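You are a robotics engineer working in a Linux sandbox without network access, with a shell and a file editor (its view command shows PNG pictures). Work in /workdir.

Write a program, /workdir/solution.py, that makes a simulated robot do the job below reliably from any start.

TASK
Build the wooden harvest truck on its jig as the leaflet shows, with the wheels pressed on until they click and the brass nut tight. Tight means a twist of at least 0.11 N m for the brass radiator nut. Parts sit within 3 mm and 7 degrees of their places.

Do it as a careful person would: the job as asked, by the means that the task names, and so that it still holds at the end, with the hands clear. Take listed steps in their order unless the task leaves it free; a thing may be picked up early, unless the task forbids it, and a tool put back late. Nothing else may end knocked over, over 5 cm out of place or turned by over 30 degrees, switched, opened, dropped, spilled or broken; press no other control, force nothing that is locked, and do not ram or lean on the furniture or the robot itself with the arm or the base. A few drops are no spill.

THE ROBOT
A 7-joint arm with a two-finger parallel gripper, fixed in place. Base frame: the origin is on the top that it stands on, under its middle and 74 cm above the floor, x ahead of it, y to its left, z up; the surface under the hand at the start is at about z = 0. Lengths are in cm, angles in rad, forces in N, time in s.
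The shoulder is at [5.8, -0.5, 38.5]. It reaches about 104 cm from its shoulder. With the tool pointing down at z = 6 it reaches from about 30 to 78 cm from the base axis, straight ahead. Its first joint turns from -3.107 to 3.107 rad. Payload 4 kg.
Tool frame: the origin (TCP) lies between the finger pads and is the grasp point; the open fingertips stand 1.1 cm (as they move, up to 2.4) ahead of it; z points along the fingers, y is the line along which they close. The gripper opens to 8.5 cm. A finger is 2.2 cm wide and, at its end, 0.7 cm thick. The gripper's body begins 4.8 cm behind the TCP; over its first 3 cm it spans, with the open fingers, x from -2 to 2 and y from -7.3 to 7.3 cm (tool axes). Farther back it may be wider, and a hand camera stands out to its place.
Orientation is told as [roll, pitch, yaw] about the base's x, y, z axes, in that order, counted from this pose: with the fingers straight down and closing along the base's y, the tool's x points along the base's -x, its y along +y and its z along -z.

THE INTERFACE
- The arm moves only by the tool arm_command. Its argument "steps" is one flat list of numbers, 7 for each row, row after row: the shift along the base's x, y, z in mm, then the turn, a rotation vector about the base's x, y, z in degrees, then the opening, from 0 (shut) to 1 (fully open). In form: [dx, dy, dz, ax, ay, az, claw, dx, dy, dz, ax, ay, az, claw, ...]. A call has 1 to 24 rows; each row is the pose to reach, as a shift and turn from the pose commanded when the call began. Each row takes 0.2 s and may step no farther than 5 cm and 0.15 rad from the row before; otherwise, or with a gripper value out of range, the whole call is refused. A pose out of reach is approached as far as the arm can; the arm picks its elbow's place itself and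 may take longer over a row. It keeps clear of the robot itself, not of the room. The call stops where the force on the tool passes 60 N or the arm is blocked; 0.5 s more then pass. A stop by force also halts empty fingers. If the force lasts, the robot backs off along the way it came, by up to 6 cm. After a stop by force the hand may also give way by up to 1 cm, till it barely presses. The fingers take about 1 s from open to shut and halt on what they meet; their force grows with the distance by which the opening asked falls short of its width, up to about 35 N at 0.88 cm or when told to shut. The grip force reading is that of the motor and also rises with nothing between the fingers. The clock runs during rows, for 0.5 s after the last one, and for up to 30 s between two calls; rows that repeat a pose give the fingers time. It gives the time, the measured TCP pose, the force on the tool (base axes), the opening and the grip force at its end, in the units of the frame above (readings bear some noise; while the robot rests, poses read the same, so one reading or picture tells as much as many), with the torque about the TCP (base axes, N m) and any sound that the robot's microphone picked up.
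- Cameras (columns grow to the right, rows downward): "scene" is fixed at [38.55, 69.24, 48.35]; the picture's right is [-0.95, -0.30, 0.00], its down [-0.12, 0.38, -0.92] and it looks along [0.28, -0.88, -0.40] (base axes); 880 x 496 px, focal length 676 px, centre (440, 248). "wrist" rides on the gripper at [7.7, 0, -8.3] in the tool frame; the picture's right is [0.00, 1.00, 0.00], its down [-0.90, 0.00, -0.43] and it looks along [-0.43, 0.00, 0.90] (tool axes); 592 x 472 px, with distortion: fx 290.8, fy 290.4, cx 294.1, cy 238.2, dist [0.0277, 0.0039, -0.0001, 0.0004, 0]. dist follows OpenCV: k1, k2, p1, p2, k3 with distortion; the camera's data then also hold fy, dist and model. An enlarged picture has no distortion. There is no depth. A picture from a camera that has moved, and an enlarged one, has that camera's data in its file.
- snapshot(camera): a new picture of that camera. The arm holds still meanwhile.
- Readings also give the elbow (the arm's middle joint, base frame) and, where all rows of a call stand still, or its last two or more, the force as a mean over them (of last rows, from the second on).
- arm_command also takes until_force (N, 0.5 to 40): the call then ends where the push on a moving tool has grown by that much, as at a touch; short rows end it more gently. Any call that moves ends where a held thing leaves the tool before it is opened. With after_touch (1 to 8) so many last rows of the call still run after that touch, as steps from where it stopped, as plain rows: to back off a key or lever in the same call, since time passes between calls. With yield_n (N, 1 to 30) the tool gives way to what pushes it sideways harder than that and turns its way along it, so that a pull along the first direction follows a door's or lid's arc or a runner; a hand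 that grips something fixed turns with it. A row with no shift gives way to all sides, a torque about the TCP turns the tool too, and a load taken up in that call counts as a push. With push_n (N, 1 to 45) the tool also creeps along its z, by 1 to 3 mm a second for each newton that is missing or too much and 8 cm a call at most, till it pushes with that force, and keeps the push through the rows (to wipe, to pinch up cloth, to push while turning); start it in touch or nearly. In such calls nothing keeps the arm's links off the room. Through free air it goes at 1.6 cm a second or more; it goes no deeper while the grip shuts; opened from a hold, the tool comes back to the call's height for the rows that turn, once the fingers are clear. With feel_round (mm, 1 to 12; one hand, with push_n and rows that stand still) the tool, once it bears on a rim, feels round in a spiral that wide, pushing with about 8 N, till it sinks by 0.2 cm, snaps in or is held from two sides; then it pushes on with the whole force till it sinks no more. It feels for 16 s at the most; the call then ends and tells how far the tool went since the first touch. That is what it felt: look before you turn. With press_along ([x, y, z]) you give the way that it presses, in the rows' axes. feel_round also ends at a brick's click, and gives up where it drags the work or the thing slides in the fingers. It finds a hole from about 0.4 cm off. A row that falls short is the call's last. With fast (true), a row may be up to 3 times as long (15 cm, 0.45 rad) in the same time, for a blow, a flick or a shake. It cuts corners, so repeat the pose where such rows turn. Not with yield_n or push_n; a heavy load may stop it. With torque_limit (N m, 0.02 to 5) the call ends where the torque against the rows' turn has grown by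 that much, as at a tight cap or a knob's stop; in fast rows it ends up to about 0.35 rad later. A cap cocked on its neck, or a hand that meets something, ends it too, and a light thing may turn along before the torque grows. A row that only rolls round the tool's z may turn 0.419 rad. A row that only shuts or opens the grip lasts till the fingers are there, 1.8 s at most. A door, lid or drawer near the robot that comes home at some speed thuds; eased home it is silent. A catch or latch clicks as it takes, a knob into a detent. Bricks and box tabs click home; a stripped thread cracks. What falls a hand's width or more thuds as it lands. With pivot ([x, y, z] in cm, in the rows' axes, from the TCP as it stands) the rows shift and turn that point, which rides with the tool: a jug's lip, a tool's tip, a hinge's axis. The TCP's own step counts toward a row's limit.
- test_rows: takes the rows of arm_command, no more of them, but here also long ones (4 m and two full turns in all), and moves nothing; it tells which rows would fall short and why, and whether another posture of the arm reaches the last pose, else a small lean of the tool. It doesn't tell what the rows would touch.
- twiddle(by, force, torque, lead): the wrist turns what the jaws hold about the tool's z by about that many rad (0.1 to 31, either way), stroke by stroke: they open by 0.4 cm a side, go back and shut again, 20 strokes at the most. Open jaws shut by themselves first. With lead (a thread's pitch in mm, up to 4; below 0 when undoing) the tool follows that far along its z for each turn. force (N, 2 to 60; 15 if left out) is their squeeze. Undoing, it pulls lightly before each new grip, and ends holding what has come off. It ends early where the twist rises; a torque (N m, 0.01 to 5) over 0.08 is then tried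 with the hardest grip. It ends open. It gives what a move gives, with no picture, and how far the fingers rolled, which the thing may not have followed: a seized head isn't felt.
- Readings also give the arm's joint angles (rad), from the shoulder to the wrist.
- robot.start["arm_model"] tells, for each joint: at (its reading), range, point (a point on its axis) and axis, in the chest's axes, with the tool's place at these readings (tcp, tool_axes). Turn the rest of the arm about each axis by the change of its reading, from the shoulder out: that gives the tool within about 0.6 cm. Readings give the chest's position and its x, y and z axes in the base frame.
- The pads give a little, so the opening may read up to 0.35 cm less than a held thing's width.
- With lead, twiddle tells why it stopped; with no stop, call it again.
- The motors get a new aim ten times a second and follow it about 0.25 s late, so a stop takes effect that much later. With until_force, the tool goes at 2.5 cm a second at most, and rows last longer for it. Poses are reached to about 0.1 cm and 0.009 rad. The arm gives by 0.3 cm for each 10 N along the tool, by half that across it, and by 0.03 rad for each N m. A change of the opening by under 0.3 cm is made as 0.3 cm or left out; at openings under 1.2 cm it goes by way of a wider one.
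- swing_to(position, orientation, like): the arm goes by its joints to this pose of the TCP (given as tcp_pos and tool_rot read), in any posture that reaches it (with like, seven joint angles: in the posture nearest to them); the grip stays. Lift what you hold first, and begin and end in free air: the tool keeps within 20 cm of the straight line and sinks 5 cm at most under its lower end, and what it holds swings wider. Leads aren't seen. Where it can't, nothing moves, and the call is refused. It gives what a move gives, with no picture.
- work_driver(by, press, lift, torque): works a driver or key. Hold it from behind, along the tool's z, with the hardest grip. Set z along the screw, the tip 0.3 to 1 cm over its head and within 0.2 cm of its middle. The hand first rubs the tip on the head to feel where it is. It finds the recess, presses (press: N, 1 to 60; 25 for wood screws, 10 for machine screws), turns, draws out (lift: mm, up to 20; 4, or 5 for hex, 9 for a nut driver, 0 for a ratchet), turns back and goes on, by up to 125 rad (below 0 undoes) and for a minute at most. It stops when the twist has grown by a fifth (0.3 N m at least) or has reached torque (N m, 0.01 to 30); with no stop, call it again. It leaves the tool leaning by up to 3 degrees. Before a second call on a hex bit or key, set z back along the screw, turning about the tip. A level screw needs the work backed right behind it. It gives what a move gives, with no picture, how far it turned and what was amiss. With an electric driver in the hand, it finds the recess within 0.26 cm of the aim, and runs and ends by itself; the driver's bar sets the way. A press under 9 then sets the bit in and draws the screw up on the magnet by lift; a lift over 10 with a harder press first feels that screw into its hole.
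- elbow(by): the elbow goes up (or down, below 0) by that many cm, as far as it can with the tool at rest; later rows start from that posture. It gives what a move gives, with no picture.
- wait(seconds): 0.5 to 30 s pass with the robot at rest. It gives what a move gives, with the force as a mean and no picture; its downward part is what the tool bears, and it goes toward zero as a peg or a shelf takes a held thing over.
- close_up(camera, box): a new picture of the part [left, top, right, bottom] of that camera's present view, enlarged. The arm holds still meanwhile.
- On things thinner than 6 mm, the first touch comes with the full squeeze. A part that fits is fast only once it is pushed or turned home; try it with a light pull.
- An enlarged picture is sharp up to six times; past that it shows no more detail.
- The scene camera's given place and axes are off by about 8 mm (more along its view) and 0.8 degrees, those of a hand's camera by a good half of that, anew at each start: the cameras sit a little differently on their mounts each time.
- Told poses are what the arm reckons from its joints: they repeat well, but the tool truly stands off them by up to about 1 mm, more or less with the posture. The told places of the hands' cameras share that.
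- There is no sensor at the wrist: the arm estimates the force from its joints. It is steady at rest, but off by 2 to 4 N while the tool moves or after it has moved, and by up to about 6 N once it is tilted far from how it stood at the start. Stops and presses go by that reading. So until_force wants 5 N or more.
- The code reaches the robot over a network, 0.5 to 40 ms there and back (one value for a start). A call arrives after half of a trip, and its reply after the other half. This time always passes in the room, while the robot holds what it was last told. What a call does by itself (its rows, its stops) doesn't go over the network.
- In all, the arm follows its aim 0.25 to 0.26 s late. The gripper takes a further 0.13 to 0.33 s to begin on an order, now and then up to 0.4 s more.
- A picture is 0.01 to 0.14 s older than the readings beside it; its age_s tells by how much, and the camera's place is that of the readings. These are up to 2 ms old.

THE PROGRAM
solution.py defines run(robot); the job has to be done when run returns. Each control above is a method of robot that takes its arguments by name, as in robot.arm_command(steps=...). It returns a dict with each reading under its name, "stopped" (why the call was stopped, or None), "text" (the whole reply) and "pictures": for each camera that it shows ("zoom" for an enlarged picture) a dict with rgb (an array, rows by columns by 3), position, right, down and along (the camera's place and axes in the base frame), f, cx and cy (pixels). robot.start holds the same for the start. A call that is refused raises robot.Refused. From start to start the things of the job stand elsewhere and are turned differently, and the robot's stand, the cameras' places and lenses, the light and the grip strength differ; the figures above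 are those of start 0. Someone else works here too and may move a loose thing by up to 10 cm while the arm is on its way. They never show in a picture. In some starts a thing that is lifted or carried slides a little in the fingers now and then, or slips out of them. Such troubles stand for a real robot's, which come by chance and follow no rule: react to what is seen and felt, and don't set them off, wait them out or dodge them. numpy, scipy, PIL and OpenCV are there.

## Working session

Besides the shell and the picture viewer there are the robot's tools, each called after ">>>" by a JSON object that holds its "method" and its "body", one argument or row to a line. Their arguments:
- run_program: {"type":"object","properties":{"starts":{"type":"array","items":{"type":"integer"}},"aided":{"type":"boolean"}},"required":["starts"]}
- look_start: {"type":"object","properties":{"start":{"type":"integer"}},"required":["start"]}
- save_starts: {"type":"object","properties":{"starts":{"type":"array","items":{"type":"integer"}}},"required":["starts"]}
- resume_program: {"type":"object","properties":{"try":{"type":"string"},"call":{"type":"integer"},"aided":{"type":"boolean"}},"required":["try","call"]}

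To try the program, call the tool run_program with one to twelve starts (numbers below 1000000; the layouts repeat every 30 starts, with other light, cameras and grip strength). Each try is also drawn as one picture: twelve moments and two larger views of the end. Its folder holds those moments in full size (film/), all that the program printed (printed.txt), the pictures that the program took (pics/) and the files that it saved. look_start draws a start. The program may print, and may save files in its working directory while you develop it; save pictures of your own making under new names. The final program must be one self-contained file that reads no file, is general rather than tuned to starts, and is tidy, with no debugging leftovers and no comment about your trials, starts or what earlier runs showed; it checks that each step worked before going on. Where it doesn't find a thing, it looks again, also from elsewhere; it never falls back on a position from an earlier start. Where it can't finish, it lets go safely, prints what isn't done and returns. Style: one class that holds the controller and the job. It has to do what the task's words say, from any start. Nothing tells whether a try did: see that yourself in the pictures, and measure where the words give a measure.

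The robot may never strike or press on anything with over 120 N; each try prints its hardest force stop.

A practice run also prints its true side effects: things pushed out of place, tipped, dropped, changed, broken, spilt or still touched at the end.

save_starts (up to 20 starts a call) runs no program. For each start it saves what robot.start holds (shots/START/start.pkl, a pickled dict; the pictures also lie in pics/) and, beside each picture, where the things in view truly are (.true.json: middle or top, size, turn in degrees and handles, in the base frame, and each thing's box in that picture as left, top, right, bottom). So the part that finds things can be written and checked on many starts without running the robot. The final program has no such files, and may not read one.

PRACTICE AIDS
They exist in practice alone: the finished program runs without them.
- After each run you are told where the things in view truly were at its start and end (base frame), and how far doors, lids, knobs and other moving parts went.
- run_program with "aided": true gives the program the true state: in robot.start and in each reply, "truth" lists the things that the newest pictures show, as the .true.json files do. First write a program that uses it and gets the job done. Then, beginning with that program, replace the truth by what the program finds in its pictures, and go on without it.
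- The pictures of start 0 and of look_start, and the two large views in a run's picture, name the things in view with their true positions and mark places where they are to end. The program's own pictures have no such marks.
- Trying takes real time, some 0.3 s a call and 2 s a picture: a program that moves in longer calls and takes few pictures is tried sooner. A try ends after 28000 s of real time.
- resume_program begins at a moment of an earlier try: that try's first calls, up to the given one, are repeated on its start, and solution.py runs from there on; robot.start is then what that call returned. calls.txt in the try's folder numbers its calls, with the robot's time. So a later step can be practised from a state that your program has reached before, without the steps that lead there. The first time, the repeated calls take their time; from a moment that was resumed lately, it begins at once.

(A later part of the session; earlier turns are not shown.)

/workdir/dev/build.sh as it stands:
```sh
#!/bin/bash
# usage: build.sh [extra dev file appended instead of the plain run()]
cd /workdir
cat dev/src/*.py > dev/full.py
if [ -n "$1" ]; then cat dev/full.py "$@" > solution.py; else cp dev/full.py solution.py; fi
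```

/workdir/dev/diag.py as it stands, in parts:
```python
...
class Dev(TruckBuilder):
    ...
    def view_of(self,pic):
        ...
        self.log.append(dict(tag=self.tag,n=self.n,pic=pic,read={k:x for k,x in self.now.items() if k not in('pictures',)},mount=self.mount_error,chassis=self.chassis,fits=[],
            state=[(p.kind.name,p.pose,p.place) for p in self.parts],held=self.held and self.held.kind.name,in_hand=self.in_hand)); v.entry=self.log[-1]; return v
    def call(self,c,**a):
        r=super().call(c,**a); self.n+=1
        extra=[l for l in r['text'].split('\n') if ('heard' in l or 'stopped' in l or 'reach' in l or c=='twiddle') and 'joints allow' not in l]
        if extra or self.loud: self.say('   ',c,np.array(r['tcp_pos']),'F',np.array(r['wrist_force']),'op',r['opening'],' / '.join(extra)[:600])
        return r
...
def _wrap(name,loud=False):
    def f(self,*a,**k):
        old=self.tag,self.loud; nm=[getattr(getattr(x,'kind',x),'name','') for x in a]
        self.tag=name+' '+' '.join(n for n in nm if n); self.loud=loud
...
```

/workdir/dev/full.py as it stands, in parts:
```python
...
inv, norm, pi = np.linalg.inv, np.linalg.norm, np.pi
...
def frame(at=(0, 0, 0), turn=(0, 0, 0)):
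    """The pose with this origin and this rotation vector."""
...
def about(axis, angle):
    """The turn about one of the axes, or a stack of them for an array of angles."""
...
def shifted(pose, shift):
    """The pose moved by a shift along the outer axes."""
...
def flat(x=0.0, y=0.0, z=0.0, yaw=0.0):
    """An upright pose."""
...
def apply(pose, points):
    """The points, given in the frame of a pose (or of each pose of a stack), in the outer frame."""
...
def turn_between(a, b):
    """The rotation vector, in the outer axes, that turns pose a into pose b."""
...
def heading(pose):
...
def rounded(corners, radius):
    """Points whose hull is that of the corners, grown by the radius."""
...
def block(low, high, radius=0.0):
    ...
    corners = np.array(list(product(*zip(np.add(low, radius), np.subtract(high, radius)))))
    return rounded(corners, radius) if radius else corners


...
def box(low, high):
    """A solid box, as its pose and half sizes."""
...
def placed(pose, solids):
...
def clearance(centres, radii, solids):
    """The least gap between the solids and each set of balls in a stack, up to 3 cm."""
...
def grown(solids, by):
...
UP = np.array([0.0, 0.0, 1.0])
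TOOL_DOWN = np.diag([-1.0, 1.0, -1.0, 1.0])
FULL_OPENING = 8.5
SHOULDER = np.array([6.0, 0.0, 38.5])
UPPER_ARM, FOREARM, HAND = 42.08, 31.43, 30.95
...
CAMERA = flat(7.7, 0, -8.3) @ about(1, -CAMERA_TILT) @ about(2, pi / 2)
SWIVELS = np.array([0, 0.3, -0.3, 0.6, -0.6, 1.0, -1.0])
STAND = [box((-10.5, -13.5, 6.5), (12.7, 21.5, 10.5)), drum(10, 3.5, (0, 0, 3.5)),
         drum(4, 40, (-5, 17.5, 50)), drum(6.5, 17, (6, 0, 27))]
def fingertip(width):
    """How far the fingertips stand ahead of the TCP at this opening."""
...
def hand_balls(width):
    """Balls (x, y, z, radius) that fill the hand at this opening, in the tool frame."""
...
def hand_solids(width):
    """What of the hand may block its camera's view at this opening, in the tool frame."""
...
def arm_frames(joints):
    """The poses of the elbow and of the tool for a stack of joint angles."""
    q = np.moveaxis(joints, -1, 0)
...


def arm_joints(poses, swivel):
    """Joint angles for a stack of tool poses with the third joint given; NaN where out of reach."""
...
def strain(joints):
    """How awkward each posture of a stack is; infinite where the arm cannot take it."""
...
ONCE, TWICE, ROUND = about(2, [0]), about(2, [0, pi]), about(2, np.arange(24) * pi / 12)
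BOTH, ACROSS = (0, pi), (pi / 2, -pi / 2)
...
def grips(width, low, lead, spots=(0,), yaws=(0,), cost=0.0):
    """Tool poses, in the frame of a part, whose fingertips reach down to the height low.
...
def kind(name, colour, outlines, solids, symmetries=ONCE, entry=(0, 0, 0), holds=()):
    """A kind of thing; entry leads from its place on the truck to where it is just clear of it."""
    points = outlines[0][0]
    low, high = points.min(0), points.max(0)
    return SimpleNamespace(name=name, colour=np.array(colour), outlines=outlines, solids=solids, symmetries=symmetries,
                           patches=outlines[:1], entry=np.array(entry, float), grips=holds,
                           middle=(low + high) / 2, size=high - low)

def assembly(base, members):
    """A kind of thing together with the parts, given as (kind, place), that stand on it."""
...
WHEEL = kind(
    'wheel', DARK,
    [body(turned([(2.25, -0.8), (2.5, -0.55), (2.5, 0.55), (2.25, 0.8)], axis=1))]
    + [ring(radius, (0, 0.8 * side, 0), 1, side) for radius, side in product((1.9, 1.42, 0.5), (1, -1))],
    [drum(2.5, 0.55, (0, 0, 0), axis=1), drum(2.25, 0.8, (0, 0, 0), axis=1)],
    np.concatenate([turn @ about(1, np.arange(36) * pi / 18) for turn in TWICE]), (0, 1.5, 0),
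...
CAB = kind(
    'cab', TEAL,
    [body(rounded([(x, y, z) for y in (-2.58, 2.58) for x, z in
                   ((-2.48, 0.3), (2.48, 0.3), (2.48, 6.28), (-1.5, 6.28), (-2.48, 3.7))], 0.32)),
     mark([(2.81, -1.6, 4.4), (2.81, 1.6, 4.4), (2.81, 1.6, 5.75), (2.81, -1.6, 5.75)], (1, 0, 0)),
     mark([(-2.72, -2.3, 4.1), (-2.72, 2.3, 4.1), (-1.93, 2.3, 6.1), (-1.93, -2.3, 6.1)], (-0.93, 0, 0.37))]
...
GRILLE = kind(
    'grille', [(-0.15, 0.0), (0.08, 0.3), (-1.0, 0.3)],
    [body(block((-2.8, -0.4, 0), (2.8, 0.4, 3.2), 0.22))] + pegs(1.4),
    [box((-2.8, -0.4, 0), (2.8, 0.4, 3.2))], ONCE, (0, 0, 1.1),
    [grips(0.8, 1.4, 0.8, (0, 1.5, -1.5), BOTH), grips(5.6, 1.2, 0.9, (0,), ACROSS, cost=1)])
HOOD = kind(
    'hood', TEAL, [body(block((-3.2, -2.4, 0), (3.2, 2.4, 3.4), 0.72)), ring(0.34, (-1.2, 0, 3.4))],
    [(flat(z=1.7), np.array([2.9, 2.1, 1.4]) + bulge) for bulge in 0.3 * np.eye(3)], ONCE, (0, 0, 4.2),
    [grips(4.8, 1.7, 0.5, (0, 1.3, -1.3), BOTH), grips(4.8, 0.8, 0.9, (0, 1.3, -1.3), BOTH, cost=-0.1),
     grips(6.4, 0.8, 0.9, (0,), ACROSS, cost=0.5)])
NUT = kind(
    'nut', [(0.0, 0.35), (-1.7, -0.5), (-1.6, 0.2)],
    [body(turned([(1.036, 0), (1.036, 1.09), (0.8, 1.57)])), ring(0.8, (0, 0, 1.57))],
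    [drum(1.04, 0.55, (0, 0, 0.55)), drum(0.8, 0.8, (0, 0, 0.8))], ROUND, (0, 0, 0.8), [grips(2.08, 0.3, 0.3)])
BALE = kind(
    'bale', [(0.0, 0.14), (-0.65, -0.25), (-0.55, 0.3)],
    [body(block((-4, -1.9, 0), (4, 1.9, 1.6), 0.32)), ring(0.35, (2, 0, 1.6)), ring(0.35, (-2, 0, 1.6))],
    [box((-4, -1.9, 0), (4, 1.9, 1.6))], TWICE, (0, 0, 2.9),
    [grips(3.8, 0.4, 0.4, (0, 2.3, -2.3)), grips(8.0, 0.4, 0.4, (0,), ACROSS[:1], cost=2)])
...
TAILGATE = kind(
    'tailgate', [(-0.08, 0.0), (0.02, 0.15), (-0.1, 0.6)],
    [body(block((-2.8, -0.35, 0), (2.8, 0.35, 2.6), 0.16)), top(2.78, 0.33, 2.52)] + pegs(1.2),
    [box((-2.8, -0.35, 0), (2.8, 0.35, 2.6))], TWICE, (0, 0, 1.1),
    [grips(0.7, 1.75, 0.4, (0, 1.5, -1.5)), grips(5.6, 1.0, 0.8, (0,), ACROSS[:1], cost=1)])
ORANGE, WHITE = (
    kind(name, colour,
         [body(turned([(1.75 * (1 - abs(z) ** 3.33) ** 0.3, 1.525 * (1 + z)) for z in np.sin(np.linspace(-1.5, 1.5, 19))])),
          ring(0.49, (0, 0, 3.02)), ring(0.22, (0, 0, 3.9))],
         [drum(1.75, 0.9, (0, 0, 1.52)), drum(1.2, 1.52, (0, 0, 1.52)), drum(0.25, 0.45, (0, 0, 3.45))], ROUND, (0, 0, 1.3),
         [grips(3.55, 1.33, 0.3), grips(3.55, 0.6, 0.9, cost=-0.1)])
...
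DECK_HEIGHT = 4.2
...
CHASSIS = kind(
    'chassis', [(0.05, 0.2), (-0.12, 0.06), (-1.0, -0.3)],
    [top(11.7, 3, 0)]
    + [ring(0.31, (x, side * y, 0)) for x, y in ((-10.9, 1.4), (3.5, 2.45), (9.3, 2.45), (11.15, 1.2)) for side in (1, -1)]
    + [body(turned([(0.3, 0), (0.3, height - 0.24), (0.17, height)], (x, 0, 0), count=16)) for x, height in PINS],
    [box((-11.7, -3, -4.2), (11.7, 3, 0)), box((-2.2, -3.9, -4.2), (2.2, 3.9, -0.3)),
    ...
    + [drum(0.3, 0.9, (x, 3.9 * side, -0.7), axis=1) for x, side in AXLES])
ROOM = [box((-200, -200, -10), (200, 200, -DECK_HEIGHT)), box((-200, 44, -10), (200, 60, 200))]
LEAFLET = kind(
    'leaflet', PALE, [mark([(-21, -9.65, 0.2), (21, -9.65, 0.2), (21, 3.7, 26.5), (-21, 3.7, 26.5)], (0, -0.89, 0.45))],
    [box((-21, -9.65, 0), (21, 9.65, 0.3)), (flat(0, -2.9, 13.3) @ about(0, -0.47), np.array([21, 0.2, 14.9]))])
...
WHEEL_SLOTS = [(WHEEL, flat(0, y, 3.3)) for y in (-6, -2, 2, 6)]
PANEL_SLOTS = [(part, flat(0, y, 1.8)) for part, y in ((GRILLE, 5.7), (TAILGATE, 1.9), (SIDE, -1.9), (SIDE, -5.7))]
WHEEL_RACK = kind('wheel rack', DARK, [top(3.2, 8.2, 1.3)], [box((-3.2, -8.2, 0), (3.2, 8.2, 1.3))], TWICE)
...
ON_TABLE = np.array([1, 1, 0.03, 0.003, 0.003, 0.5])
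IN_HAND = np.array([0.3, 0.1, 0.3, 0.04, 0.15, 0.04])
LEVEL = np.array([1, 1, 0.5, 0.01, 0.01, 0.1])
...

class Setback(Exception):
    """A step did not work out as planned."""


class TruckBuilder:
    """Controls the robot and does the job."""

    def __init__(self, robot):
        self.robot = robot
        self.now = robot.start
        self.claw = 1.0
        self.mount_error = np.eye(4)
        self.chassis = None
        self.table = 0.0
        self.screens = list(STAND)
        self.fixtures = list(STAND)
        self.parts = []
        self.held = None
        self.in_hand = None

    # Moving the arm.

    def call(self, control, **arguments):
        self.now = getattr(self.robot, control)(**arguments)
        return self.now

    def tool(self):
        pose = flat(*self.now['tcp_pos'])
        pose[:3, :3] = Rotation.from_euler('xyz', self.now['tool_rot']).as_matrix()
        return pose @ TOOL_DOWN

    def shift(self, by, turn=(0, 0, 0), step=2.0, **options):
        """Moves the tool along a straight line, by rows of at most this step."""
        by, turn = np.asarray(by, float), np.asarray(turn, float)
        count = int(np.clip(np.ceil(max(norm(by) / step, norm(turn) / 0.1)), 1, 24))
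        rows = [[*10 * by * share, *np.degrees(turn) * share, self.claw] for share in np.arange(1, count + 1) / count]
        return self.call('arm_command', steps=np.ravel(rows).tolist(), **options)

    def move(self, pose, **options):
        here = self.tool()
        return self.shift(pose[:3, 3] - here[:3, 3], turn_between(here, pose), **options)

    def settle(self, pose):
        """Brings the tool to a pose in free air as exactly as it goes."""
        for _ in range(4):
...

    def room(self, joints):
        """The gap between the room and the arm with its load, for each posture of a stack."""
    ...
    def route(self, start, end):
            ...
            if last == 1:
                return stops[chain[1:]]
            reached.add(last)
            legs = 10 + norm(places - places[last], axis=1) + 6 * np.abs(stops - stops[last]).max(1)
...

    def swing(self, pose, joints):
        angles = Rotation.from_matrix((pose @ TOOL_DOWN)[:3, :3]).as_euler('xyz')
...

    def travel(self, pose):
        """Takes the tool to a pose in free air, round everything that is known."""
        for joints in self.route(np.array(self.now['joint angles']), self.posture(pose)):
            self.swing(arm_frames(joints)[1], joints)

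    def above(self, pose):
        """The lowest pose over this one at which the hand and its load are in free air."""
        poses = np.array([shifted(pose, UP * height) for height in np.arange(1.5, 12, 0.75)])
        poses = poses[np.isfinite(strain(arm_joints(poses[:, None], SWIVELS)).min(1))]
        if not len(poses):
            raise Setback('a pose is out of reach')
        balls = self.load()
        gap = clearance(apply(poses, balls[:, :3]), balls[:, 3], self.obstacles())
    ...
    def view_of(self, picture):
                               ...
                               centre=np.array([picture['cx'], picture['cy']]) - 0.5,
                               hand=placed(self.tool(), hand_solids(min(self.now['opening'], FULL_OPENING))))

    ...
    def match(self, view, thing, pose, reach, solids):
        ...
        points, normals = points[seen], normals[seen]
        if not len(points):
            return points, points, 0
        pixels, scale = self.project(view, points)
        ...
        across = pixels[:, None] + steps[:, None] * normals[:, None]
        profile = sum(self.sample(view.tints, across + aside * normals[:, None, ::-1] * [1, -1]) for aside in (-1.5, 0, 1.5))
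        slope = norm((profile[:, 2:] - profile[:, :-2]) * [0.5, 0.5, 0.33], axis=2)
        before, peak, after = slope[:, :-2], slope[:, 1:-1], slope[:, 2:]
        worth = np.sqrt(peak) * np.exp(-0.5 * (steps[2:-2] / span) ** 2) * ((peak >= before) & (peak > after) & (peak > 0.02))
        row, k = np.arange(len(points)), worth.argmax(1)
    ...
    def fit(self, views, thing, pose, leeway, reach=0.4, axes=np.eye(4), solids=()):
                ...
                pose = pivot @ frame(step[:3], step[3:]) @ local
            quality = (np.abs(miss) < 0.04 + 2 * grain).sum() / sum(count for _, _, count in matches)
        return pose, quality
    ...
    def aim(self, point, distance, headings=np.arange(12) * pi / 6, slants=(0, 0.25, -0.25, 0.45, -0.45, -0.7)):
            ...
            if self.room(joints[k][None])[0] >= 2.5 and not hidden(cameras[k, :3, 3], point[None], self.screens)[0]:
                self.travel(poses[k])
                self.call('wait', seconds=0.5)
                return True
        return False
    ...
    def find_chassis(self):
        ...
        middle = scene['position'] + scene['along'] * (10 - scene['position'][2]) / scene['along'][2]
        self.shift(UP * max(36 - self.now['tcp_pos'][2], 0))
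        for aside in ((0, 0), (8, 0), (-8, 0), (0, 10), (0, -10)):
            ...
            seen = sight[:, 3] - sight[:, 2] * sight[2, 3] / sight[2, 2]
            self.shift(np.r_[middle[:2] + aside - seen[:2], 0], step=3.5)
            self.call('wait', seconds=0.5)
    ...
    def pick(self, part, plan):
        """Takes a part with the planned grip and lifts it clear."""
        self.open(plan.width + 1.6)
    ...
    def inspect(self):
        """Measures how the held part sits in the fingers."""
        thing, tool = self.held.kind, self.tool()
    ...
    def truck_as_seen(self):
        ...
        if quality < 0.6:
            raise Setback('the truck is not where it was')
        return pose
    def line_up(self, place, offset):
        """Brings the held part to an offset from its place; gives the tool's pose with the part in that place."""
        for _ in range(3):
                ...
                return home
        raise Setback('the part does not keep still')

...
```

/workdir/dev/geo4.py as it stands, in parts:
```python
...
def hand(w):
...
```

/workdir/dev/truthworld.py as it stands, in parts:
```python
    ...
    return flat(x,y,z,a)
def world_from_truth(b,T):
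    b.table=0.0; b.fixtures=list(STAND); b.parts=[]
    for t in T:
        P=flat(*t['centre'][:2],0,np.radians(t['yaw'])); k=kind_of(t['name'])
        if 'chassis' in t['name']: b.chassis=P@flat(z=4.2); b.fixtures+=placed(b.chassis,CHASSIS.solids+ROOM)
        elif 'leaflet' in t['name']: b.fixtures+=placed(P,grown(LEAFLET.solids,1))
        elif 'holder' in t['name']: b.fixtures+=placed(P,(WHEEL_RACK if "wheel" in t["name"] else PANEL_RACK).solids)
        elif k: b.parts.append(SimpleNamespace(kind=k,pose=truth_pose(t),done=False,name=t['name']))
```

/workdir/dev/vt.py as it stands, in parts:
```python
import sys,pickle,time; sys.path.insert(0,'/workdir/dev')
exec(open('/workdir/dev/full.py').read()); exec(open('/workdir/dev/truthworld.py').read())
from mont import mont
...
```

View /tmp/m.png

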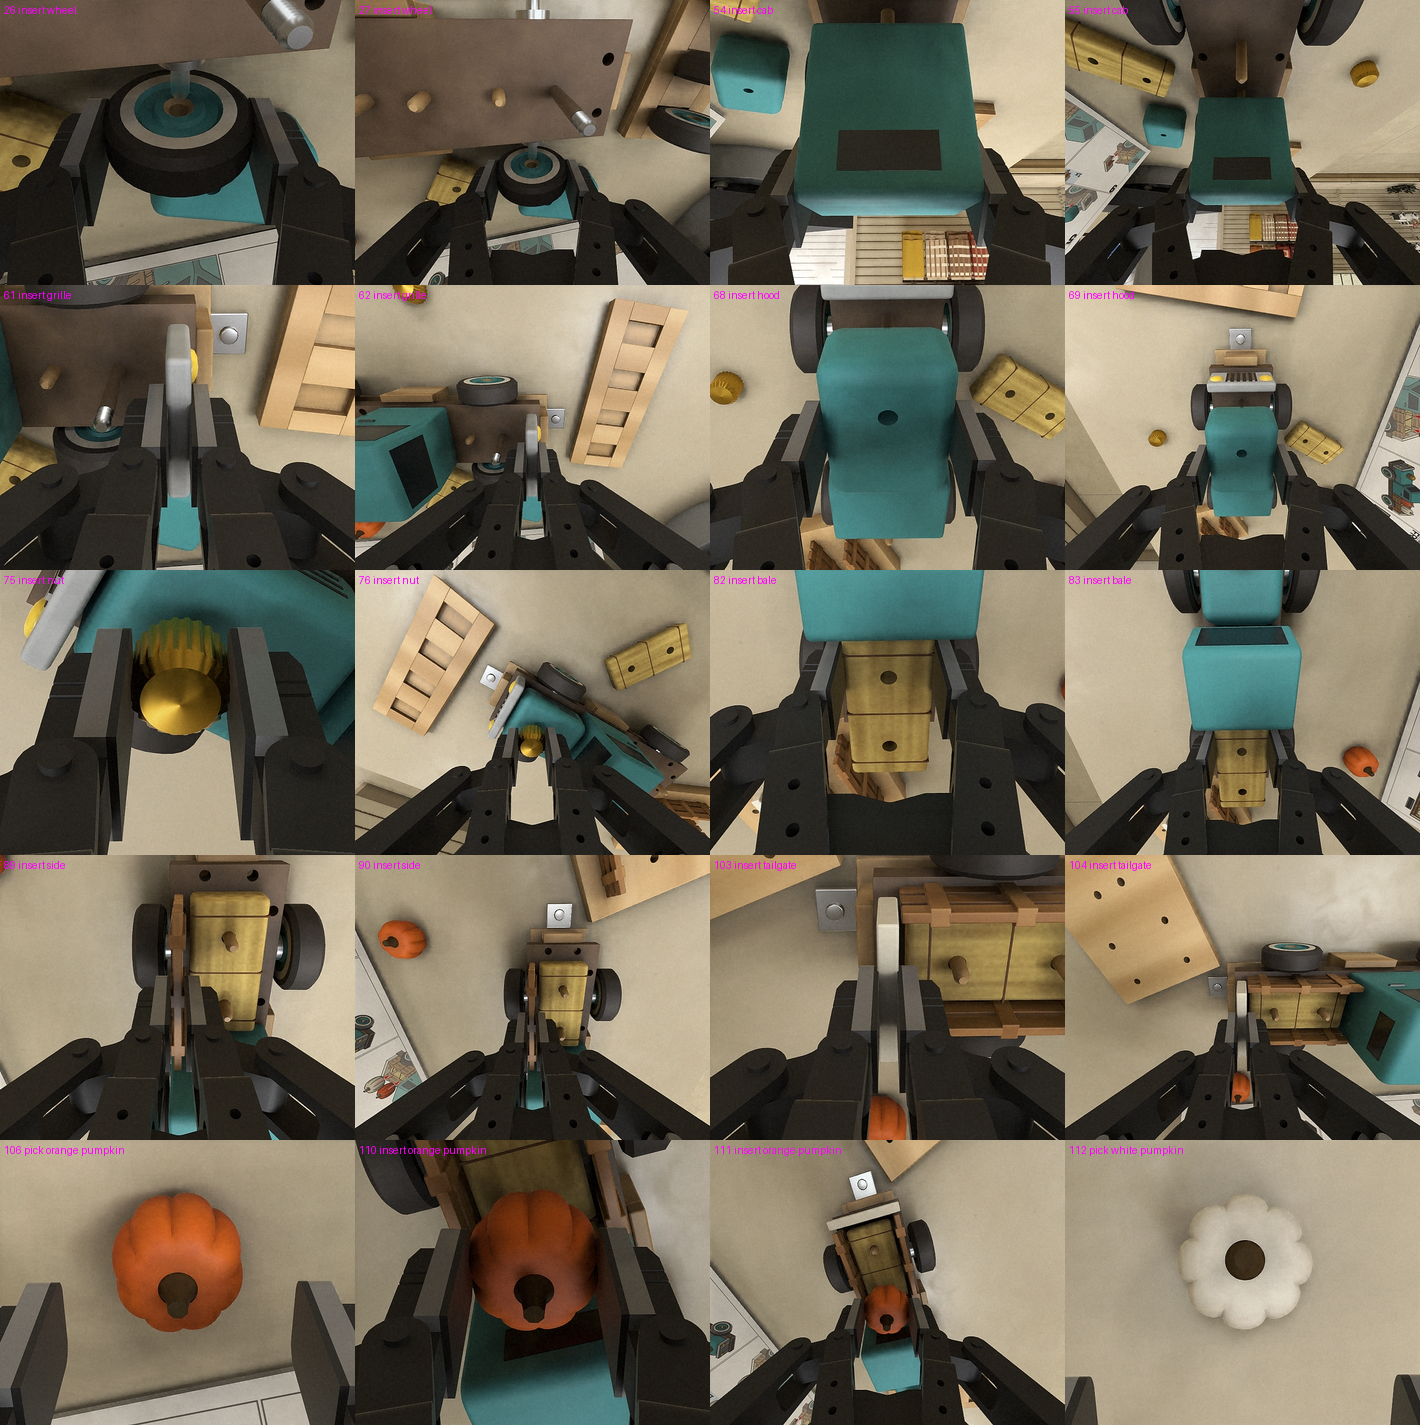

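```bash
cd /workdir; python3 - <<'E'
p='dev/src/40_vision.py'; s=open(p).read()
old=s[s.index("        profile = sum("):s.index("        before, peak, after")]
new='''        left, centre, right = (self.sample(view.tints, across + aside * normals[:, None, ::-1] * [1, -1]) for aside in (-2, 0, 2))
        profile = (left + centre + right) * [0.5, 0.5, 0.33]
        slope = norm(profile[:, 2:] - profile[:, :-2], axis=2)
        noise = 0.012 + NZ * np.convolve(norm((left - right) * [0.5, 0.5, 0.33], axis=2).mean(1), np.full(3, 1 / 3), 'same')
'''
s=s.replace(old,new).replace("(peak > 0.02))","(peak > noise[:, None]))")
open(p,'w').write(s)
E
for nz in 0.8 1.3 2.0; do dev/build.sh; echo "NZ=$nz" >> dev/full.py; echo NZ $nz; python3 dev/qual_test.py runs/010_start6 runs/010_start9 runs/009_start31; done
```

```text
NZ 0.8
NZ 1.3
('wheel', False)             good min 0.98 med 1.00 | bad max 0.56 mean 0.27
('wheel', True)              good min 0.36 med 1.00 | bad max 0.39 mean 0.24
('cab', False)               good min 0.86 med 0.93 | bad max 0.46 mean 0.20
('cab', True)                good min 0.98 med 0.99 | bad max 0.50 mean 0.30
('grille', False)            good min 0.98 med 0.98 | bad max 0.66 mean 0.35
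('grille', True)             good min 0.94 med 0.99 | bad max 0.77 mean 0.34
('hood', False)              good min 1.00 med 1.00 | bad max 0.38 mean 0.13
('hood', True)               good min 0.92 med 0.99 | bad max 0.43 mean 0.20
('nut', False)               good min 0.96 med 0.98 | bad max 0.14 mean 0.10
('nut', True)                good min 0.98 med 0.99 | bad max 0.81 mean 0.21
('bale', False)              good min 1.00 med 1.00 | bad max 0.51 mean 0.23
('bale', True)               good min 0.98 med 0.99 | bad max 0.53 mean 0.27
('side', False)              good min 0.83 med 0.83 | bad max 0.47 mean 0.16
('side', True)               good min 0.76 med 0.82 | bad max 0.69 mean 0.33
('tailgate', False)          good min 0.98 med 0.99 | bad max 0.71 mean 0.13
('tailgate', True)           good min 0.87 med 0.89 | bad max 0.79 mean 0.27
('orange pumpkin', False)    good min 0.78 med 0.81 | bad max 0.21 mean 0.11
('orange pumpkin', True)     good min 0.90 med 0.90 | bad max 0.56 mean 0.32
('white pumpkin', False)     good min 0.75 med 0.75 | bad max 0.07 mean 0.02
NZ 2.0
('wheel', False)             good min 0.96 med 0.98 | bad max 0.48 mean 0.21
('wheel', True)              good min 0.31 med 0.99 | bad max 0.33 mean 0.16
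('cab', False)               good min 0.86 med 0.93 | bad max 0.36 mean 0.17
('cab', True)                good min 0.97 med 0.98 | bad max 0.44 mean 0.25
('grille', False)            good min 0.93 med 0.95 | bad max 0.62 mean 0.30
('grille', True)             good min 0.93 med 0.96 | bad max 0.72 mean 0.27
('hood', False)              good min 1.00 med 1.00 | bad max 0.30 mean 0.08
('hood', True)               good min 0.81 med 0.97 | bad max 0.32 mean 0.12
('nut', False)               good min 0.90 med 0.93 | bad max 0.13 mean 0.08
('nut', True)                good min 0.97 med 0.97 | bad max 0.65 mean 0.16
('bale', False)              good min 0.96 med 0.97 | bad max 0.42 mean 0.17
('bale', True)               good min 0.96 med 0.97 | bad max 0.47 mean 0.14
('side', False)              good min 0.79 med 0.80 | bad max 0.44 mean 0.13
('side', True)               good min 0.72 med 0.75 | bad max 0.67 mean 0.28
('tailgate', False)          good min 0.96 med 0.97 | bad max 0.69 mean 0.12
('tailgate', True)           good min 0.80 med 0.82 | bad max 0.78 mean 0.25
('orange pumpkin', False)    good min 0.76 med 0.79 | bad max 0.14 mean 0.06
('orange pumpkin', True)     good min 0.87 med 0.88 | bad max 0.36 mean 0.18
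('white pumpkin', False)     good min 0.69 med 0.69 | bad max 0.06 mean 0.01Traceback (most recent call last):
  File "/workdir/dev/qual_test.py", line 23, in <module>
    a=rng.uniform(0,6.28); g=shifted(p,[2.2*np.cos(a),2.2*np.sin(a),0]); p2,q2=b.fit([v],k,g,lee,.25,ax,S)
                                                                               ~~~~~^^^^^^^^^^^^^^^^^^^^^^
  File "<string>", line 640, in fit
  File "<string>", line 627, in match
    res = self.concatenate(tuple(objs), axis=axis)
ValueError: all the input array dimensions except for the concatenation axis must match exactly, but along dimension 0, the array at index 0 has size 1 and the array at index 1 has size 3
```

```bash
cd /workdir; python3 - <<'E'
p='dev/src/40_vision.py'; s=open(p).read()
s=s.replace("0.012 + NZ *","0.012 + 1.3 *").replace("""        if not len(points):
            return points, points, 0""","""        if len(points) < 3:
            return points[:0], points[:0], 0""")
s=s.replace("/ sum(count for _, _, count in matches)","/ max(sum(count for _, _, count in matches), 24)")
s=s.replace("""                               hand=placed(self.tool(), hand_solids(min(self.now['opening'], FULL_OPENING))))""","""                               hand=placed(self.tool(), hand_solids(self.opening())))""")
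open(p,'w').write(s)

p='dev/src/30_arm.py'; s=open(p).read()
a=s.index("class TruckBuilder"); b=s.index("    def room(self")
s=s[:a]+'''class TruckBuilder:
    """Controls the robot and does the job."""

    def __init__(self, robot):
        self.robot = robot
        self.now = robot.start
        self.aimed = self.tool()
        self.claw = 1.0
        self.mount_error = np.eye(4)
        self.chassis = None
        self.table = 0.0
        self.screens = list(STAND)
        self.parts = []
        self.held = self.gripped = self.in_hand = None

    # Moving the arm.

    def call(self, control, **arguments):
        try:
            self.now = getattr(self.robot, control)(**arguments)
        except self.robot.Refused as refusal:
            raise Setback(str(refusal))
        return self.now['stopped']

    def tool(self):
        pose = flat(*self.now['tcp_pos'])
        pose[:3, :3] = Rotation.from_euler('xyz', self.now['tool_rot']).as_matrix()
        return pose @ TOOL_DOWN

    def opening(self):
        return min(self.now['opening'], FULL_OPENING)

    def feel(self, pose, step=2.0, **options):
        """Moves the tool straight toward a pose, by rows of about this step; tells what stopped it."""
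        start = self.aimed
        by, turn = pose[:3, 3] - start[:3, 3], turn_between(start, pose)
        count = int(np.clip(np.ceil(max(norm(by) / step, norm(turn) / 0.1)), 1, 24))
        rows = [[*10 * by * share, *np.degrees(turn) * share, self.claw] for share in np.arange(1, count + 1) / count]
        stopped = self.call('arm_command', steps=np.ravel(rows).tolist(), **options)
        self.aimed = pose
        if stopped and "row's line" in stopped:
            self.aimed = shifted(pose, by * (self.tool() - pose)[:3, 3].dot(by) / by.dot(by))
        elif stopped or norm((self.tool() - pose)[:3, 3]) > 0.6:
            self.aimed = self.tool()
            stopped = stopped or 'the arm falls short'
        return stopped

    def move(self, pose, step=2.0, **options):
        """Moves the tool straight to a pose, through free air."""
        stopped = self.feel(pose, step, **options)
        if stopped:
            raise Setback(stopped)

    def open(self, width):
        self.claw = float(np.clip(width / FULL_OPENING, 0, 1))
        self.feel(self.aimed)

    def obstacles(self, but=(), table=True):
        """The solids of everything whose place is known."""
        fixed = [] if self.chassis is None else placed(self.chassis, [WALL] + [TABLE] * table + CHASSIS.solids)
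        return fixed + self.screens + [solid for part in self.parts if part not in (self.held, *but) and not part.lost
                                       for solid in placed(part.pose, part.kind.solids)]

    def load(self):
        """Balls that fill the hand and what it holds, in the tool frame."""
        balls = hand_balls(self.opening())
        if self.held:
            balls = np.r_[balls, np.c_[apply(self.in_hand, self.held.kind.skin), np.zeros(len(self.held.kind.skin))]]
        return balls

'''+s[b:]
a=s.index("    def swing(self"); b=s.index("    def above(self")
s=s[:a]+'''    def travel(self, pose):
        """Takes the tool to a pose in free air, round everything that is known."""
        route = self.route(np.array(self.now['joint angles']), self.posture(pose))
        for stop, joints in zip([*arm_frames(route[:-1])[1], pose], route):
            angles = Rotation.from_matrix((stop @ TOOL_DOWN)[:3, :3]).as_euler('xyz')
            stopped = self.call('swing_to', position=stop[:3, 3].tolist(), orientation=angles.tolist(), like=joints.tolist())
            self.aimed = self.tool() if stopped else stop
            if stopped:
                raise Setback(stopped)
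        self.call('wait', seconds=0.5)

'''+s[b:]
s=s.replace('''class Setback(Exception):
    """A step did not work out as planned."""
''','''class Setback(Exception):
    """A step did not work out as planned."""


class Part(SimpleNamespace):
    """A thing on the table: its kind, its pose and, once it is fitted, its place on the truck."""

    __eq__ = object.__eq__
    place, lost = None, False
''')
open(p,'w').write(s)

p='dev/src/20_parts.py'; s=open(p).read()
s=s.replace("ROOM = [box((-200, -200, -10), (200, 200, -DECK_HEIGHT)), box((-200, 44, -10), (200, 60, 200))]","TABLE, WALL = box((-200, -200, -10), (200, 200, -DECK_HEIGHT)), box((-200, 44, -10), (200, 60, 200))")
s=s.replace("    low, high = points.min(0), points.max(0)\n","""    low, high = points.min(0), points.max(0)
    whole = np.concatenate([points for points, _ in outlines])
    skin = whole[np.unique((whole @ rounded([(0, 0, 0)], 1).T).argmax(0))]
""").replace("patches=outlines[:1],","patches=outlines[:1], skin=skin,")
s=s.replace("IN_HAND = np.array([0.3, 0.1, 0.3, 0.04, 0.15, 0.04])","GRIPPED = np.array([0.04, 0.1, 0.04, 0.006, 0.03, 0.01])\nSLID = np.array([0.5, 0.1, 0.5, 0.01, 0.2, 0.02])")
open(p,'w').write(s)

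p='dev/src/45_find.py'; s=open(p).read()
s=s.replace("""                self.travel(poses[k])
                self.call('wait', seconds=0.5)
""","""                self.travel(poses[k])
""")
s=s.replace("self.shift(UP * max(36 - self.now['tcp_pos'][2], 0))","self.move(shifted(self.aimed, UP * max(36 - self.aimed[2, 3], 0)))")
s=s.replace("""            here = self.tool()
            sight = (here @ CAMERA)[:3]""","""            sight = (self.aimed @ CAMERA)[:3]""")
s=s.replace("self.shift(np.r_[middle[:2] + aside - seen[:2], 0], step=3.5)","self.feel(shifted(self.aimed, np.r_[middle[:2] + aside - seen[:2], 0]), 3.5)")
open(p,'w').write(s)
E
cat > dev/src/47_survey.py <<'E'
    def cover(self, *but):
        """The solids that may hide something from the camera."""
        held = placed(self.tool() @ self.in_hand, grown(self.held.kind.solids, 0.1)) if self.held not in (None, *but) else []
        return self.obstacles(but, table=False) + held

    def confirm(self, thing, pose):
        """Fits a thing on the table anew, in an enlarged picture and every way round."""
        middle = apply(pose, thing.middle)
        view = self.look(middle, 4 + 1.2 * thing.size.max())
        yaws = [0] if thing.symmetries is ROUND else BOTH + ACROSS if thing is CAB else BOTH
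        guesses = [shifted(about(2, yaw) @ shifted(pose, -middle), middle + (x, y, 0))
                   for yaw, x, y in product(yaws, (-0.5, 0, 0.5), (-0.5, 0, 0.5))]
        return self.refit([view], thing, guesses, ON_TABLE, solids=self.cover())

    def viewpoints(self, first=()):
        """Takes the camera over the table from place to place, and round again turned another way."""
        spots = [apply(self.chassis, (x, y, -DECK_HEIGHT)) for x, y in ((0, 0), (-30, -1), (32, -1), (0, 12))]
        for distance, headings in ((42, np.arange(12) * pi / 6), (34, [2.6, 3.1, 3.6]), (34, [1.1, 1.6, 2.1]), (34, [4.2, 4.7, 5.2])):
            for spot in list(first) + spots:
                if self.aim(spot, distance, np.arctan2(*(spot - SHOULDER)[1::-1]) + np.array(headings)):
                    yield self.look()

    def take_stock(self):
        """Finds the chassis, the leaflet, the racks and the loose parts."""
        self.chassis = self.find_chassis()
        self.screens = STAND + placed(self.chassis, [box((-36, 22, -5), (36, 44, 24))])
        self.calibrate()
        views = []
        for view in self.viewpoints([apply(self.chassis, (0, 14, -DECK_HEIGHT))]):
            views.append(view)
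            leaflet, quality = self.find_leaflet(views)
            if quality > 0.5:
                self.screens = STAND + placed(leaflet, grown(LEAFLET.solids, 0.7))
                break
        missing = [(WHEEL_RACK, WHEEL_SLOTS), (PANEL_RACK, PANEL_SLOTS)] + [(loose, []) for loose in (CAB, HOOD, BALE, ORANGE, WHITE, NUT)]
        for view in self.viewpoints():
            for base, slots in list(missing):
                thing = assembly(base, slots)
                pose, sure = self.find(view, thing, [flat(z=self.table)], self.cover())
                if sure > 0.35:
                    pose, sure = self.confirm(thing, pose)
                if sure > 0.62:
                    missing = [entry for entry in missing if entry[0] is not base]
                    self.parts += [Part(kind=member, pose=pose @ slot) for member, slot in [(base, np.eye(4))] + slots]
            if not missing:
                return
        raise Setback('not found: ' + ', '.join(base.name for base, _ in missing))

    def search(self, part):
        """Looks for a part that is not where it was, first round there."""
        for view in self.viewpoints([part.pose[:3, 3] * [1, 1, 0]]):
            pose, sure = self.find(view, part.kind, [flat(z=self.table)], self.cover())
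            if sure > 0.35:
                pose, sure = self.confirm(part.kind, pose)
            if sure > 0.62:
                part.pose, part.lost = pose, False
                return
        raise Setback(f'the {part.kind.name} was not found')

E
cat > dev/src/50_plan.py <<'E'
    # Choosing grips.

    def rate(self, part, pose, hold, taking, wanted=True, ignoring=()):
        """For each grip of a set, the cost and the tool pose to take the part from a pose or to leave it there."""
        tools = (pose @ part.kind.symmetries)[:, None] @ hold.poses
        cost = 1.5 * np.arccos(np.clip(-tools[..., 2, 2], -1, 1)) + np.abs(tools[..., 2, 1])
        cost[(tools[..., 2, 2] > -0.4) | (np.abs(tools[..., 2, 1]) > 0.7) | ~np.asarray(wanted)] = np.inf
        live = np.isfinite(cost)
        grip = tools[live]
        entry = pose[:3, :3] @ part.kind.entry if not taking and pose[2, 3] > self.table + 3 else np.zeros(3)
        carried = [grip, shifted(grip, 1.3 * entry), shifted(grip, 1.3 * entry + 3 * UP)]
        empty = [grip @ flat(z=-back) for back in (0, 2, 4, 7)]
        extra = sum(strain(arm_joints(poses[:, None], SWIVELS)) for poses in (grip, carried[-1], empty[-1])).min(1) / 3
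        others = self.obstacles([part, *ignoring])
        own = placed(pose, part.kind.solids)
        spare = SPARE if taking else 0.55
        least = -0.05 if part is self.held else 0.1
        for stack, width, solids in ((carried, hold.width, others), (empty, hold.width + spare, others + own)):
            balls = hand_balls(min(width, FULL_OPENING))
            for poses in stack:
                good = np.isfinite(extra)
                gap = clearance(apply(poses[good], balls[:, :3]), balls[:, 3], solids)
                extra[good] += np.where(gap > least, 0.5 * np.maximum(0.3 - gap, 0), np.inf)
        cost[live] += extra
        best, index = cost.argmin(0), np.arange(cost.shape[1])
        return cost[best, index], tools[best, index]

    def in_the_way(self, part, goal):
        """The loose parts that a part would touch on its last stretch to a goal."""
        entry = goal[:3, :3] @ part.kind.entry
        points = np.concatenate([apply(goal, part.kind.skin) + 1.3 * share * entry for share in (0, 0.5, 1)])
        return [other for other in self.parts if other is not part and other.kind.grips and other.place is None
                and clearance(points[None], np.zeros(len(points)), placed(other.pose, other.kind.solids))[0] < 0.7]

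    def transfer(self, part, goal, start=None, ignoring=()):
        """The best single grip that takes a part to a goal, from a start or from where it is, or None."""
        in_hand = part is self.held and start is None
        holds = part.kind.grips
        if in_hand:
            holds = [SimpleNamespace(width=self.opening(), poses=inv(self.in_hand)[None], costs=np.zeros(1))]
        plans = []
        for hold in holds:
            wanted = True
            if part.kind is NUT and goal[2, 3] > self.table + 3:
                wanted = (hold.poses[:, 2, 2] < -0.997) & (norm(hold.poses[:, :2, 3], axis=1) < 0.2)
            cost, leave = self.rate(part, goal, hold, False, wanted, ignoring)
            take_cost, take = (0, leave) if in_hand else self.rate(
                part, part.pose if start is None else start, hold, True, np.isfinite(cost), ignoring)
            cost += hold.costs + take_cost
            k = cost.argmin()
            if np.isfinite(cost[k]):
                plans.append(SimpleNamespace(part=part, cost=cost[k], width=hold.width, take=take[k],
                                             leave=leave[k], goal=leave[k] @ inv(hold.poses[k])))
        return min(plans, key=lambda plan: plan.cost, default=None)

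    def free_spots(self, part):
        """Places on the table, the handiest first, where a part can be put down and taken up again."""
        spots = apply(self.chassis, list(product(np.arange(-39, 40, 3), np.arange(-15, 22, 3), [-DECK_HEIGHT])))
        solids = self.obstacles([part], table=False) + placed(self.chassis, [box((-13, -7, -4), (13, 7, 5))])
        gap = sum(clearance(spots[:, None] + UP, np.array([radius]), solids) for radius in (3, 6))
        cost = np.abs(norm(spots[:, :2] - SHOULDER[:2], axis=1) - 50) / 8 + norm(spots - part.pose[:3, 3], axis=1) / 30 - gap
        cost[gap < part.kind.size.max() - 6] = np.inf
        for _ in range(5):
            spot = spots[cost.argmin()]
            if np.isfinite(cost.min()):
                yield spot
            cost[norm(spots - spot, axis=1) < 8] = np.inf

    def detour(self, part, goal=None):
        """A grip that takes a part to a free spot, from where another can take it on to the goal; or None."""
        for spot in self.free_spots(part):
            plans = []
            for yaw in np.arange(0, 2 * pi / len(part.kind.symmetries), pi / 4):
                plan = self.transfer(part, flat(*spot, yaw))
                onward = plan and (goal is None or self.transfer(part, goal, plan.goal))
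                if onward:
                    plan.cost += getattr(onward, 'cost', 0)
                    plans.append(plan)
            if plans:
                return min(plans, key=lambda plan: plan.cost)
        return None

    def next_move(self, thing, goal):
        """The next move toward getting a part of a kind to a goal, and whether it is the last."""
        parts = [self.held] if self.held else [part for part in self.parts if part.kind is thing and part.place is None]
        if parts[0].kind is not thing or (self.held and self.in_the_way(self.held, goal)):
            return self.detour(self.held), False
        for other in self.in_the_way(parts[0], goal):
            if other not in parts:
                return self.detour(other), False
        plans = [plan for plan in (self.transfer(part, goal) for part in parts) if plan]
        if plans:
            return min(plans, key=lambda plan: plan.cost), True
        for part in parts:
            plan = self.detour(part, goal)
            if plan:
                return plan, False
        if self.held:
            return self.detour(self.held), False
        neighbours = sorted((other for other in self.parts if other.kind.grips and other.place is None and other not in parts),
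                            key=lambda other: min(norm((other.pose - pose)[:3, 3]) for pose in (goal, parts[0].pose)))
        for count in (1, 2, 3):
            if self.transfer(parts[0], goal, ignoring=neighbours[:count]):
                return self.detour(neighbours[count - 1]), False
        return None, False

E
cat > dev/src/60_job.py <<'E'
    # Handling parts.

    def close_look(self, thing, pose):
        return self.look(apply(pose, thing.middle), 3 + 1.2 * thing.size.max())

    def pick(self, plan):
        """Takes a part with the planned grip and lifts it clear."""
        part, thing = plan.part, plan.part.kind
        grip = inv(part.pose) @ plan.take
        self.open(plan.width + SPARE)
        self.travel(plan.take @ flat(z=-7))
        for back in (2.5, 0):
            guesses = [shifted(part.pose, (x, y, 0)) for x, y in product((0, -0.4, 0.4) if back else (0,), repeat=2)]
            pose, quality = self.refit([self.close_look(thing, part.pose)], thing, guesses, ON_TABLE, solids=self.cover(part))
            if quality < 0.6:
                part.lost = True
                raise Setback(f'the {thing.name} is not where it was')
            part.pose = pose
            self.move(pose @ grip @ flat(z=-back), 0.4 + back, until_force=8)
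        self.open(0)
        if not -0.4 < self.opening() - plan.width < 0.2:
            self.open(plan.width + SPARE)
            part.lost = True
            raise Setback(f'the {thing.name} was not gripped')
        self.held = part
        self.gripped = self.in_hand = shifted(inv(grip), (inv(self.tool()) @ part.pose - inv(grip))[:3, 3] * [1, 0, 1])
        self.move(shifted(self.aimed, 1.5 * UP), 0.3)
        self.move(self.above(self.aimed))
        self.inspect()

    def inspect(self, view=None):
        """Measures how the held part sits in the fingers."""
        thing, tool = self.held.kind, self.tool()
        views = [view or self.close_look(thing, tool @ self.in_hand)]
        options = dict(reach=0.25, axes=tool, solids=self.cover(self.held))
        pose, quality = self.fit(views, thing, tool @ self.gripped, GRIPPED, **options)
        if quality < 0.72 or np.abs(apply(pose - tool @ self.gripped, thing.skin)).max() > 0.25:
            pads = flat(z=fingertip(self.opening()) - 0.7)
            guesses = [tool @ pads @ flat(x, 0, z) @ about(1, angle) @ inv(pads) @ self.gripped
                       for x, z, angle in product((0, -0.4, 0.4), (0, 0.4, 0.8, -0.4), (0, -0.15, 0.15, -0.3, 0.3))]
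            pose, quality = self.refit(views, thing, guesses, SLID, **options)
            if quality < 0.55:
                raise Setback(f'the {thing.name} is not seen in the hand')
            self.gripped = inv(tool) @ pose
        self.in_hand = inv(tool) @ pose

    def truck_in(self, view):
        """The pose of the chassis as the camera has it in this view."""
        fitted = [part for part in self.parts if part.place is not None]
        truck = assembly(CHASSIS, [(part.kind, part.place) for part in fitted])
        held = placed(self.tool() @ self.in_hand, grown(self.held.kind.solids, 0.1)) if self.held else []
        pose, quality = self.fit([view], truck, self.chassis, NEARLY, 0.25, self.chassis, held)
        if quality < 0.5:
            raise Setback('the truck is not where it was')
        return pose

    def line_up(self, place, offset):
        """Brings the held part to an offset from its place; gives the tool's pose with the part in that place."""
        self.travel(self.above(shifted(self.chassis @ place @ inv(self.in_hand), offset)))
        for look in range(4):
            view = self.look()
            self.inspect(None if look else view)
            home = self.truck_in(view) @ place @ inv(self.in_hand)
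            miss = np.abs(apply((shifted(home, offset) - self.aimed) @ self.in_hand, self.held.kind.skin)).max()
            self.move(shifted(home, offset), 1.0, until_force=8)
            if miss < 0.3:
                return home
        raise Setback('the part does not keep still')

    def short_of(self, pose, way):
        return (pose - self.tool())[:3, 3] @ way

    def push_home(self, home, way):
        """Pushes the held part to where it belongs, with little force; tells whether it got there."""
        beyond = shifted(home, 0.12 * way)
        for left in np.arange((beyond - self.aimed)[:3, 3] @ way // 2.4, -1, -1):
            if self.feel(shifted(beyond, -2.4 * left * way), 0.1, until_force=6):
                break
        return self.short_of(home, way) < 0.2

    def press_wheel(self, home, way):
        """Slides the held wheel onto its axle and presses on, by small steps, just till it clicks."""
        at_rest = np.array(self.now['wrist_force'])
        for depth in np.arange(-0.2, 0.45, 0.06):
            stopped = self.feel(shifted(home, depth * way), 0.1, until_force=8)
            if 'snap' in self.now['text']:
                return True
            if stopped or (at_rest - self.now['wrist_force']) @ way > 11:
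                break
        return False

    def screw_nut(self, home, way):
        """Sets the held nut on its stud and turns it until it is tight."""
        self.feel(shifted(home, 0.65 * UP), 0.05, until_force=5)
        for _ in range(5):
            self.call('twiddle', by=30, force=15, torque=0.16, lead=1.0)
            self.aimed, self.claw = self.tool(), self.opening() / FULL_OPENING
            if self.now['fingers rolled'] < 10:
                break
        return True

    def insert(self, plan):
        """Carries the held part to its place on the truck, seats it, lets go and checks it."""
        part, thing = plan.part, plan.part.kind
        place = inv(self.chassis) @ plan.goal
        entry = plan.entry
        way = -entry / norm(entry)
        seat = self.press_wheel if thing is WHEEL else self.screw_nut if thing is NUT else self.push_home
        for aside in ((0, 0), (0, 0), (0.13, 0), (-0.13, 0), (0, 0.13), (0, -0.13)):
            home = self.line_up(place, entry - 0.35 * way)
            if seat(shifted(home, np.cross(way, self.chassis[:3, 0]) * aside[1] + self.chassis[:3, 0] * aside[0]), way):
                break
            self.move(shifted(home, entry - 0.5 * way), 0.3)
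        else:
            raise Setback(f'the {thing.name} does not go in')
        self.let_go(plan.goal)
        view = self.look()
        goal = self.truck_in(view) @ place
        pose, quality = self.fit([view], thing, goal, NEARLY * [1, 1, 1, 10, 10, 10], 0.3, solids=self.cover(part))
        if quality < 0.45 or np.abs(apply(pose - goal, thing.skin)).max() > 0.35:
            part.lost = True
            raise Setback(f'the {thing.name} is not in its place')
        part.place = place

    def put_down(self, plan):
        """Stands the held part on the table."""
        self.travel(self.above(plan.leave))
        self.inspect()
        home = plan.goal @ inv(self.in_hand)
        self.move(shifted(home, 0.8 * UP), 1.0, until_force=8)
        self.push_home(home, -UP)
        self.let_go(plan.goal)

    def let_go(self, pose):
        self.open(self.width + 0.55)
        self.held.pose, self.held = pose, None
        self.move(self.aimed @ flat(z=-7), 0.7)

    def recover(self):
        """Gets back into free air after a setback, and takes note if the part has left the hand."""
        self.call('wait', seconds=1)
        if self.held and not -0.45 < self.opening() - self.width < 0.25:
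            self.held.pose, self.held.lost, self.held = self.tool() @ self.in_hand, True, None
        if not self.held and self.room(np.array([self.now['joint angles']]))[0] < 2:
            self.feel(self.aimed @ flat(z=-4), 1.0, until_force=10)
        self.feel(shifted(self.aimed, 3 * UP), 1.0, until_force=10)

    def install(self, thing, place):
        """Gets a part of a kind to its place on the truck."""
        goal = self.chassis @ place
        for _ in range(14):
            try:
                for part in self.parts:
                    if part.lost:
                        self.open(FULL_OPENING)
                        self.search(part)
                plan, last = self.next_move(thing, goal)
                if not plan:
                    raise Impasse(f'there is no way to get the {thing.name} to its place')
                if not self.held:
                    self.width = plan.width
                    self.pick(plan)
                elif not last:
                    self.put_down(plan)
                else:
                    plan.entry = goal[:3, :3] @ thing.entry
                    return self.insert(plan)
            except Setback as setback:
                print(setback)
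                self.recover()
        raise Impasse(f'the {thing.name} could not be fitted')

    def build(self):
        self.take_stock()
        for thing, place in STEPS:
            self.install(thing, place)
        self.feel(shifted(self.aimed, 10 * UP))


def run(robot):
    TruckBuilder(robot).build()
E
python3 - <<'E'
p='/workdir/dev/src/30_arm.py'; s=open(p).read()
s=s.replace('''class Part(''','''class Impasse(Exception):
    """The job cannot be finished."""


class Part(''').replace("self.held = self.gripped = self.in_hand = None","self.held = self.width = self.gripped = self.in_hand = None")
open(p,'w').write(s)
p='/workdir/dev/src/10_head.py'; s=open(p).read()
s=s.replace("FULL_OPENING = 8.5\n","FULL_OPENING, SPARE = 8.5, 1.6\n"); open(p,'w').write(s)
p='/workdir/dev/diag.py'; s=open(p).read()
s=s.replace("r=super().call(c,**a); self.n+=1","st=super().call(c,**a); r=self.now; self.n+=1").replace("        return r\n    loud","        return st\n    loud")
s=s.replace("extra=[l for l in r['text'].split('\\n') if ('heard' in l or 'stopped' in l or 'reach' in l or c=='twiddle') and 'joints allow' not in l]","extra=[l[:70] if 'stopped in' in l else l for k,l in enumerate(r['text'].split('\\n')) if ('heard' in l or 'stopped' in l or 'reach' in l or (c=='twiddle' and k>11)) and 'joints allow' not in l]")
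s=s.replace("nm=[getattr(getattr(x,'kind',x),'name','') for x in a]","nm=[getattr(getattr(getattr(x,'part',x),'kind',x),'name','') for x in a]")
s=s.replace("state=[(p.kind.name,p.pose,p.place) for p in self.parts]","state=[(p.kind.name,p.pose,p.place,p.lost) for p in self.parts],screens=self.screens")
open(p,'w').write(s)
p='/workdir/dev/truthworld.py'; s=open(p).read()
a=s.index("def world_from_truth")
s=s[:a]+'''def world_from_truth(b,T):
    b.table=0.0; b.screens=list(STAND); b.parts=[]
    for t in T:
        P=flat(*t['centre'][:2],0,np.radians(t['yaw'])); k=kind_of(t['name'])
        if 'chassis' in t['name']: b.chassis=P@flat(z=4.2)
        elif 'leaflet' in t['name']: b.screens=b.screens+placed(P,grown(LEAFLET.solids,.7))
        elif k: b.parts.append(Part(kind=k,pose=truth_pose(t)))
    W=[p.pose for p in b.parts if p.kind is WHEEL]
    if len(W)==4: b.parts.append(Part(kind=WHEEL_RACK,pose=flat(*np.mean(W,0)[:2,3],0,heading(W[0]))))
    G=[p.pose for p in b.parts if p.kind is GRILLE]; S=[p.pose for p in b.parts if p.kind is TAILGATE]
    if G and S:
        d=(G[0]-S[0])[:3,3]/3.8; b.parts.append(Part(kind=PANEL_RACK,pose=flat(*(S[0][:3,3]-1.9*d)[:2],0,np.arctan2(d[1],d[0])-pi/2)))
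'''
open(p,'w').write(s)
E
cat > dev/plan_test.py <<'E'
import sys,time,pickle; sys.path.insert(0,'/workdir/dev')
exec(open('/workdir/dev/full.py').read())
from lay import things,short
exec(open('/workdir/dev/truthworld.py').read())
np.set_printoptions(precision=2,suppress=True,linewidth=160)
for s in eval(sys.argv[1]):
    T=things(s)
    if s==2: T.append(dict(name='chassis',centre=[53.1,-12,5.6],yaw=180))
    if not any('chassis' in t['name'] for t in T): continue
    R=SimpleNamespace(start=pickle.load(open(f'/workdir/shots/{s}/start.pkl','rb')))
    b=TruckBuilder(R); world_from_truth(b,T); out=[]; t0=time.time()
    for kd,pl in STEPS:
        c=[p for p in b.parts if p.kind is kd and p.place is None]
        if not c: out.append(kd.name+':missing'); continue
        g=b.chassis@pl
        for i in range(5):
            plan,last=b.next_move(kd,g)
            if plan is None: out.append(kd.name.upper()+':NONE'); c[0].pose=g; c[0].place=pl; break
            if not last or plan.cost>4: out.append(f"{'' if last else '>'}{plan.part.kind.name[:4]}:{plan.cost:.1f}/{np.degrees(np.arccos(-plan.take[2,2])):.0f}/{np.degrees(np.arccos(min(1,-plan.leave[2,2]))):.0f}")
            plan.part.pose=plan.goal
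            if last: plan.part.place=pl; break
    print(s,f'{time.time()-t0:.1f}s',' '.join(out))
E
dev/build.sh dev/diag.py; python3 dev/plan_test.py "range(20)"
```

```text
0 5.6s 
2 7.0s >hood:3.0/40/40 >nut:1.1/16/16
3 5.3s 
4 4.7s >nut:1.1/16/16
5 5.9s >nut:0.0/0/0
6 7.9s >hood:0.7/8/8
7 5.8s >bale:2.3/16/16
8 8.5s >oran:-0.1/0/0 >gril:3.9/40/40 >side:4.0/48/48 >tail:3.4/32/32
9 9.0s >hood:-0.0/0/0 >nut:0.0/0/0
10 11.4s >bale:0.0/0/0 CAB:NONE >hood:1.2/8/8
12 6.9s >bale:0.0/0/0 >oran:3.1/40/40
13 4.7s >nut:1.9/24/24
14 5.0s 
17 8.0s >hood:2.3/32/32 >nut:0.6/8/8
19 5.2s 
```

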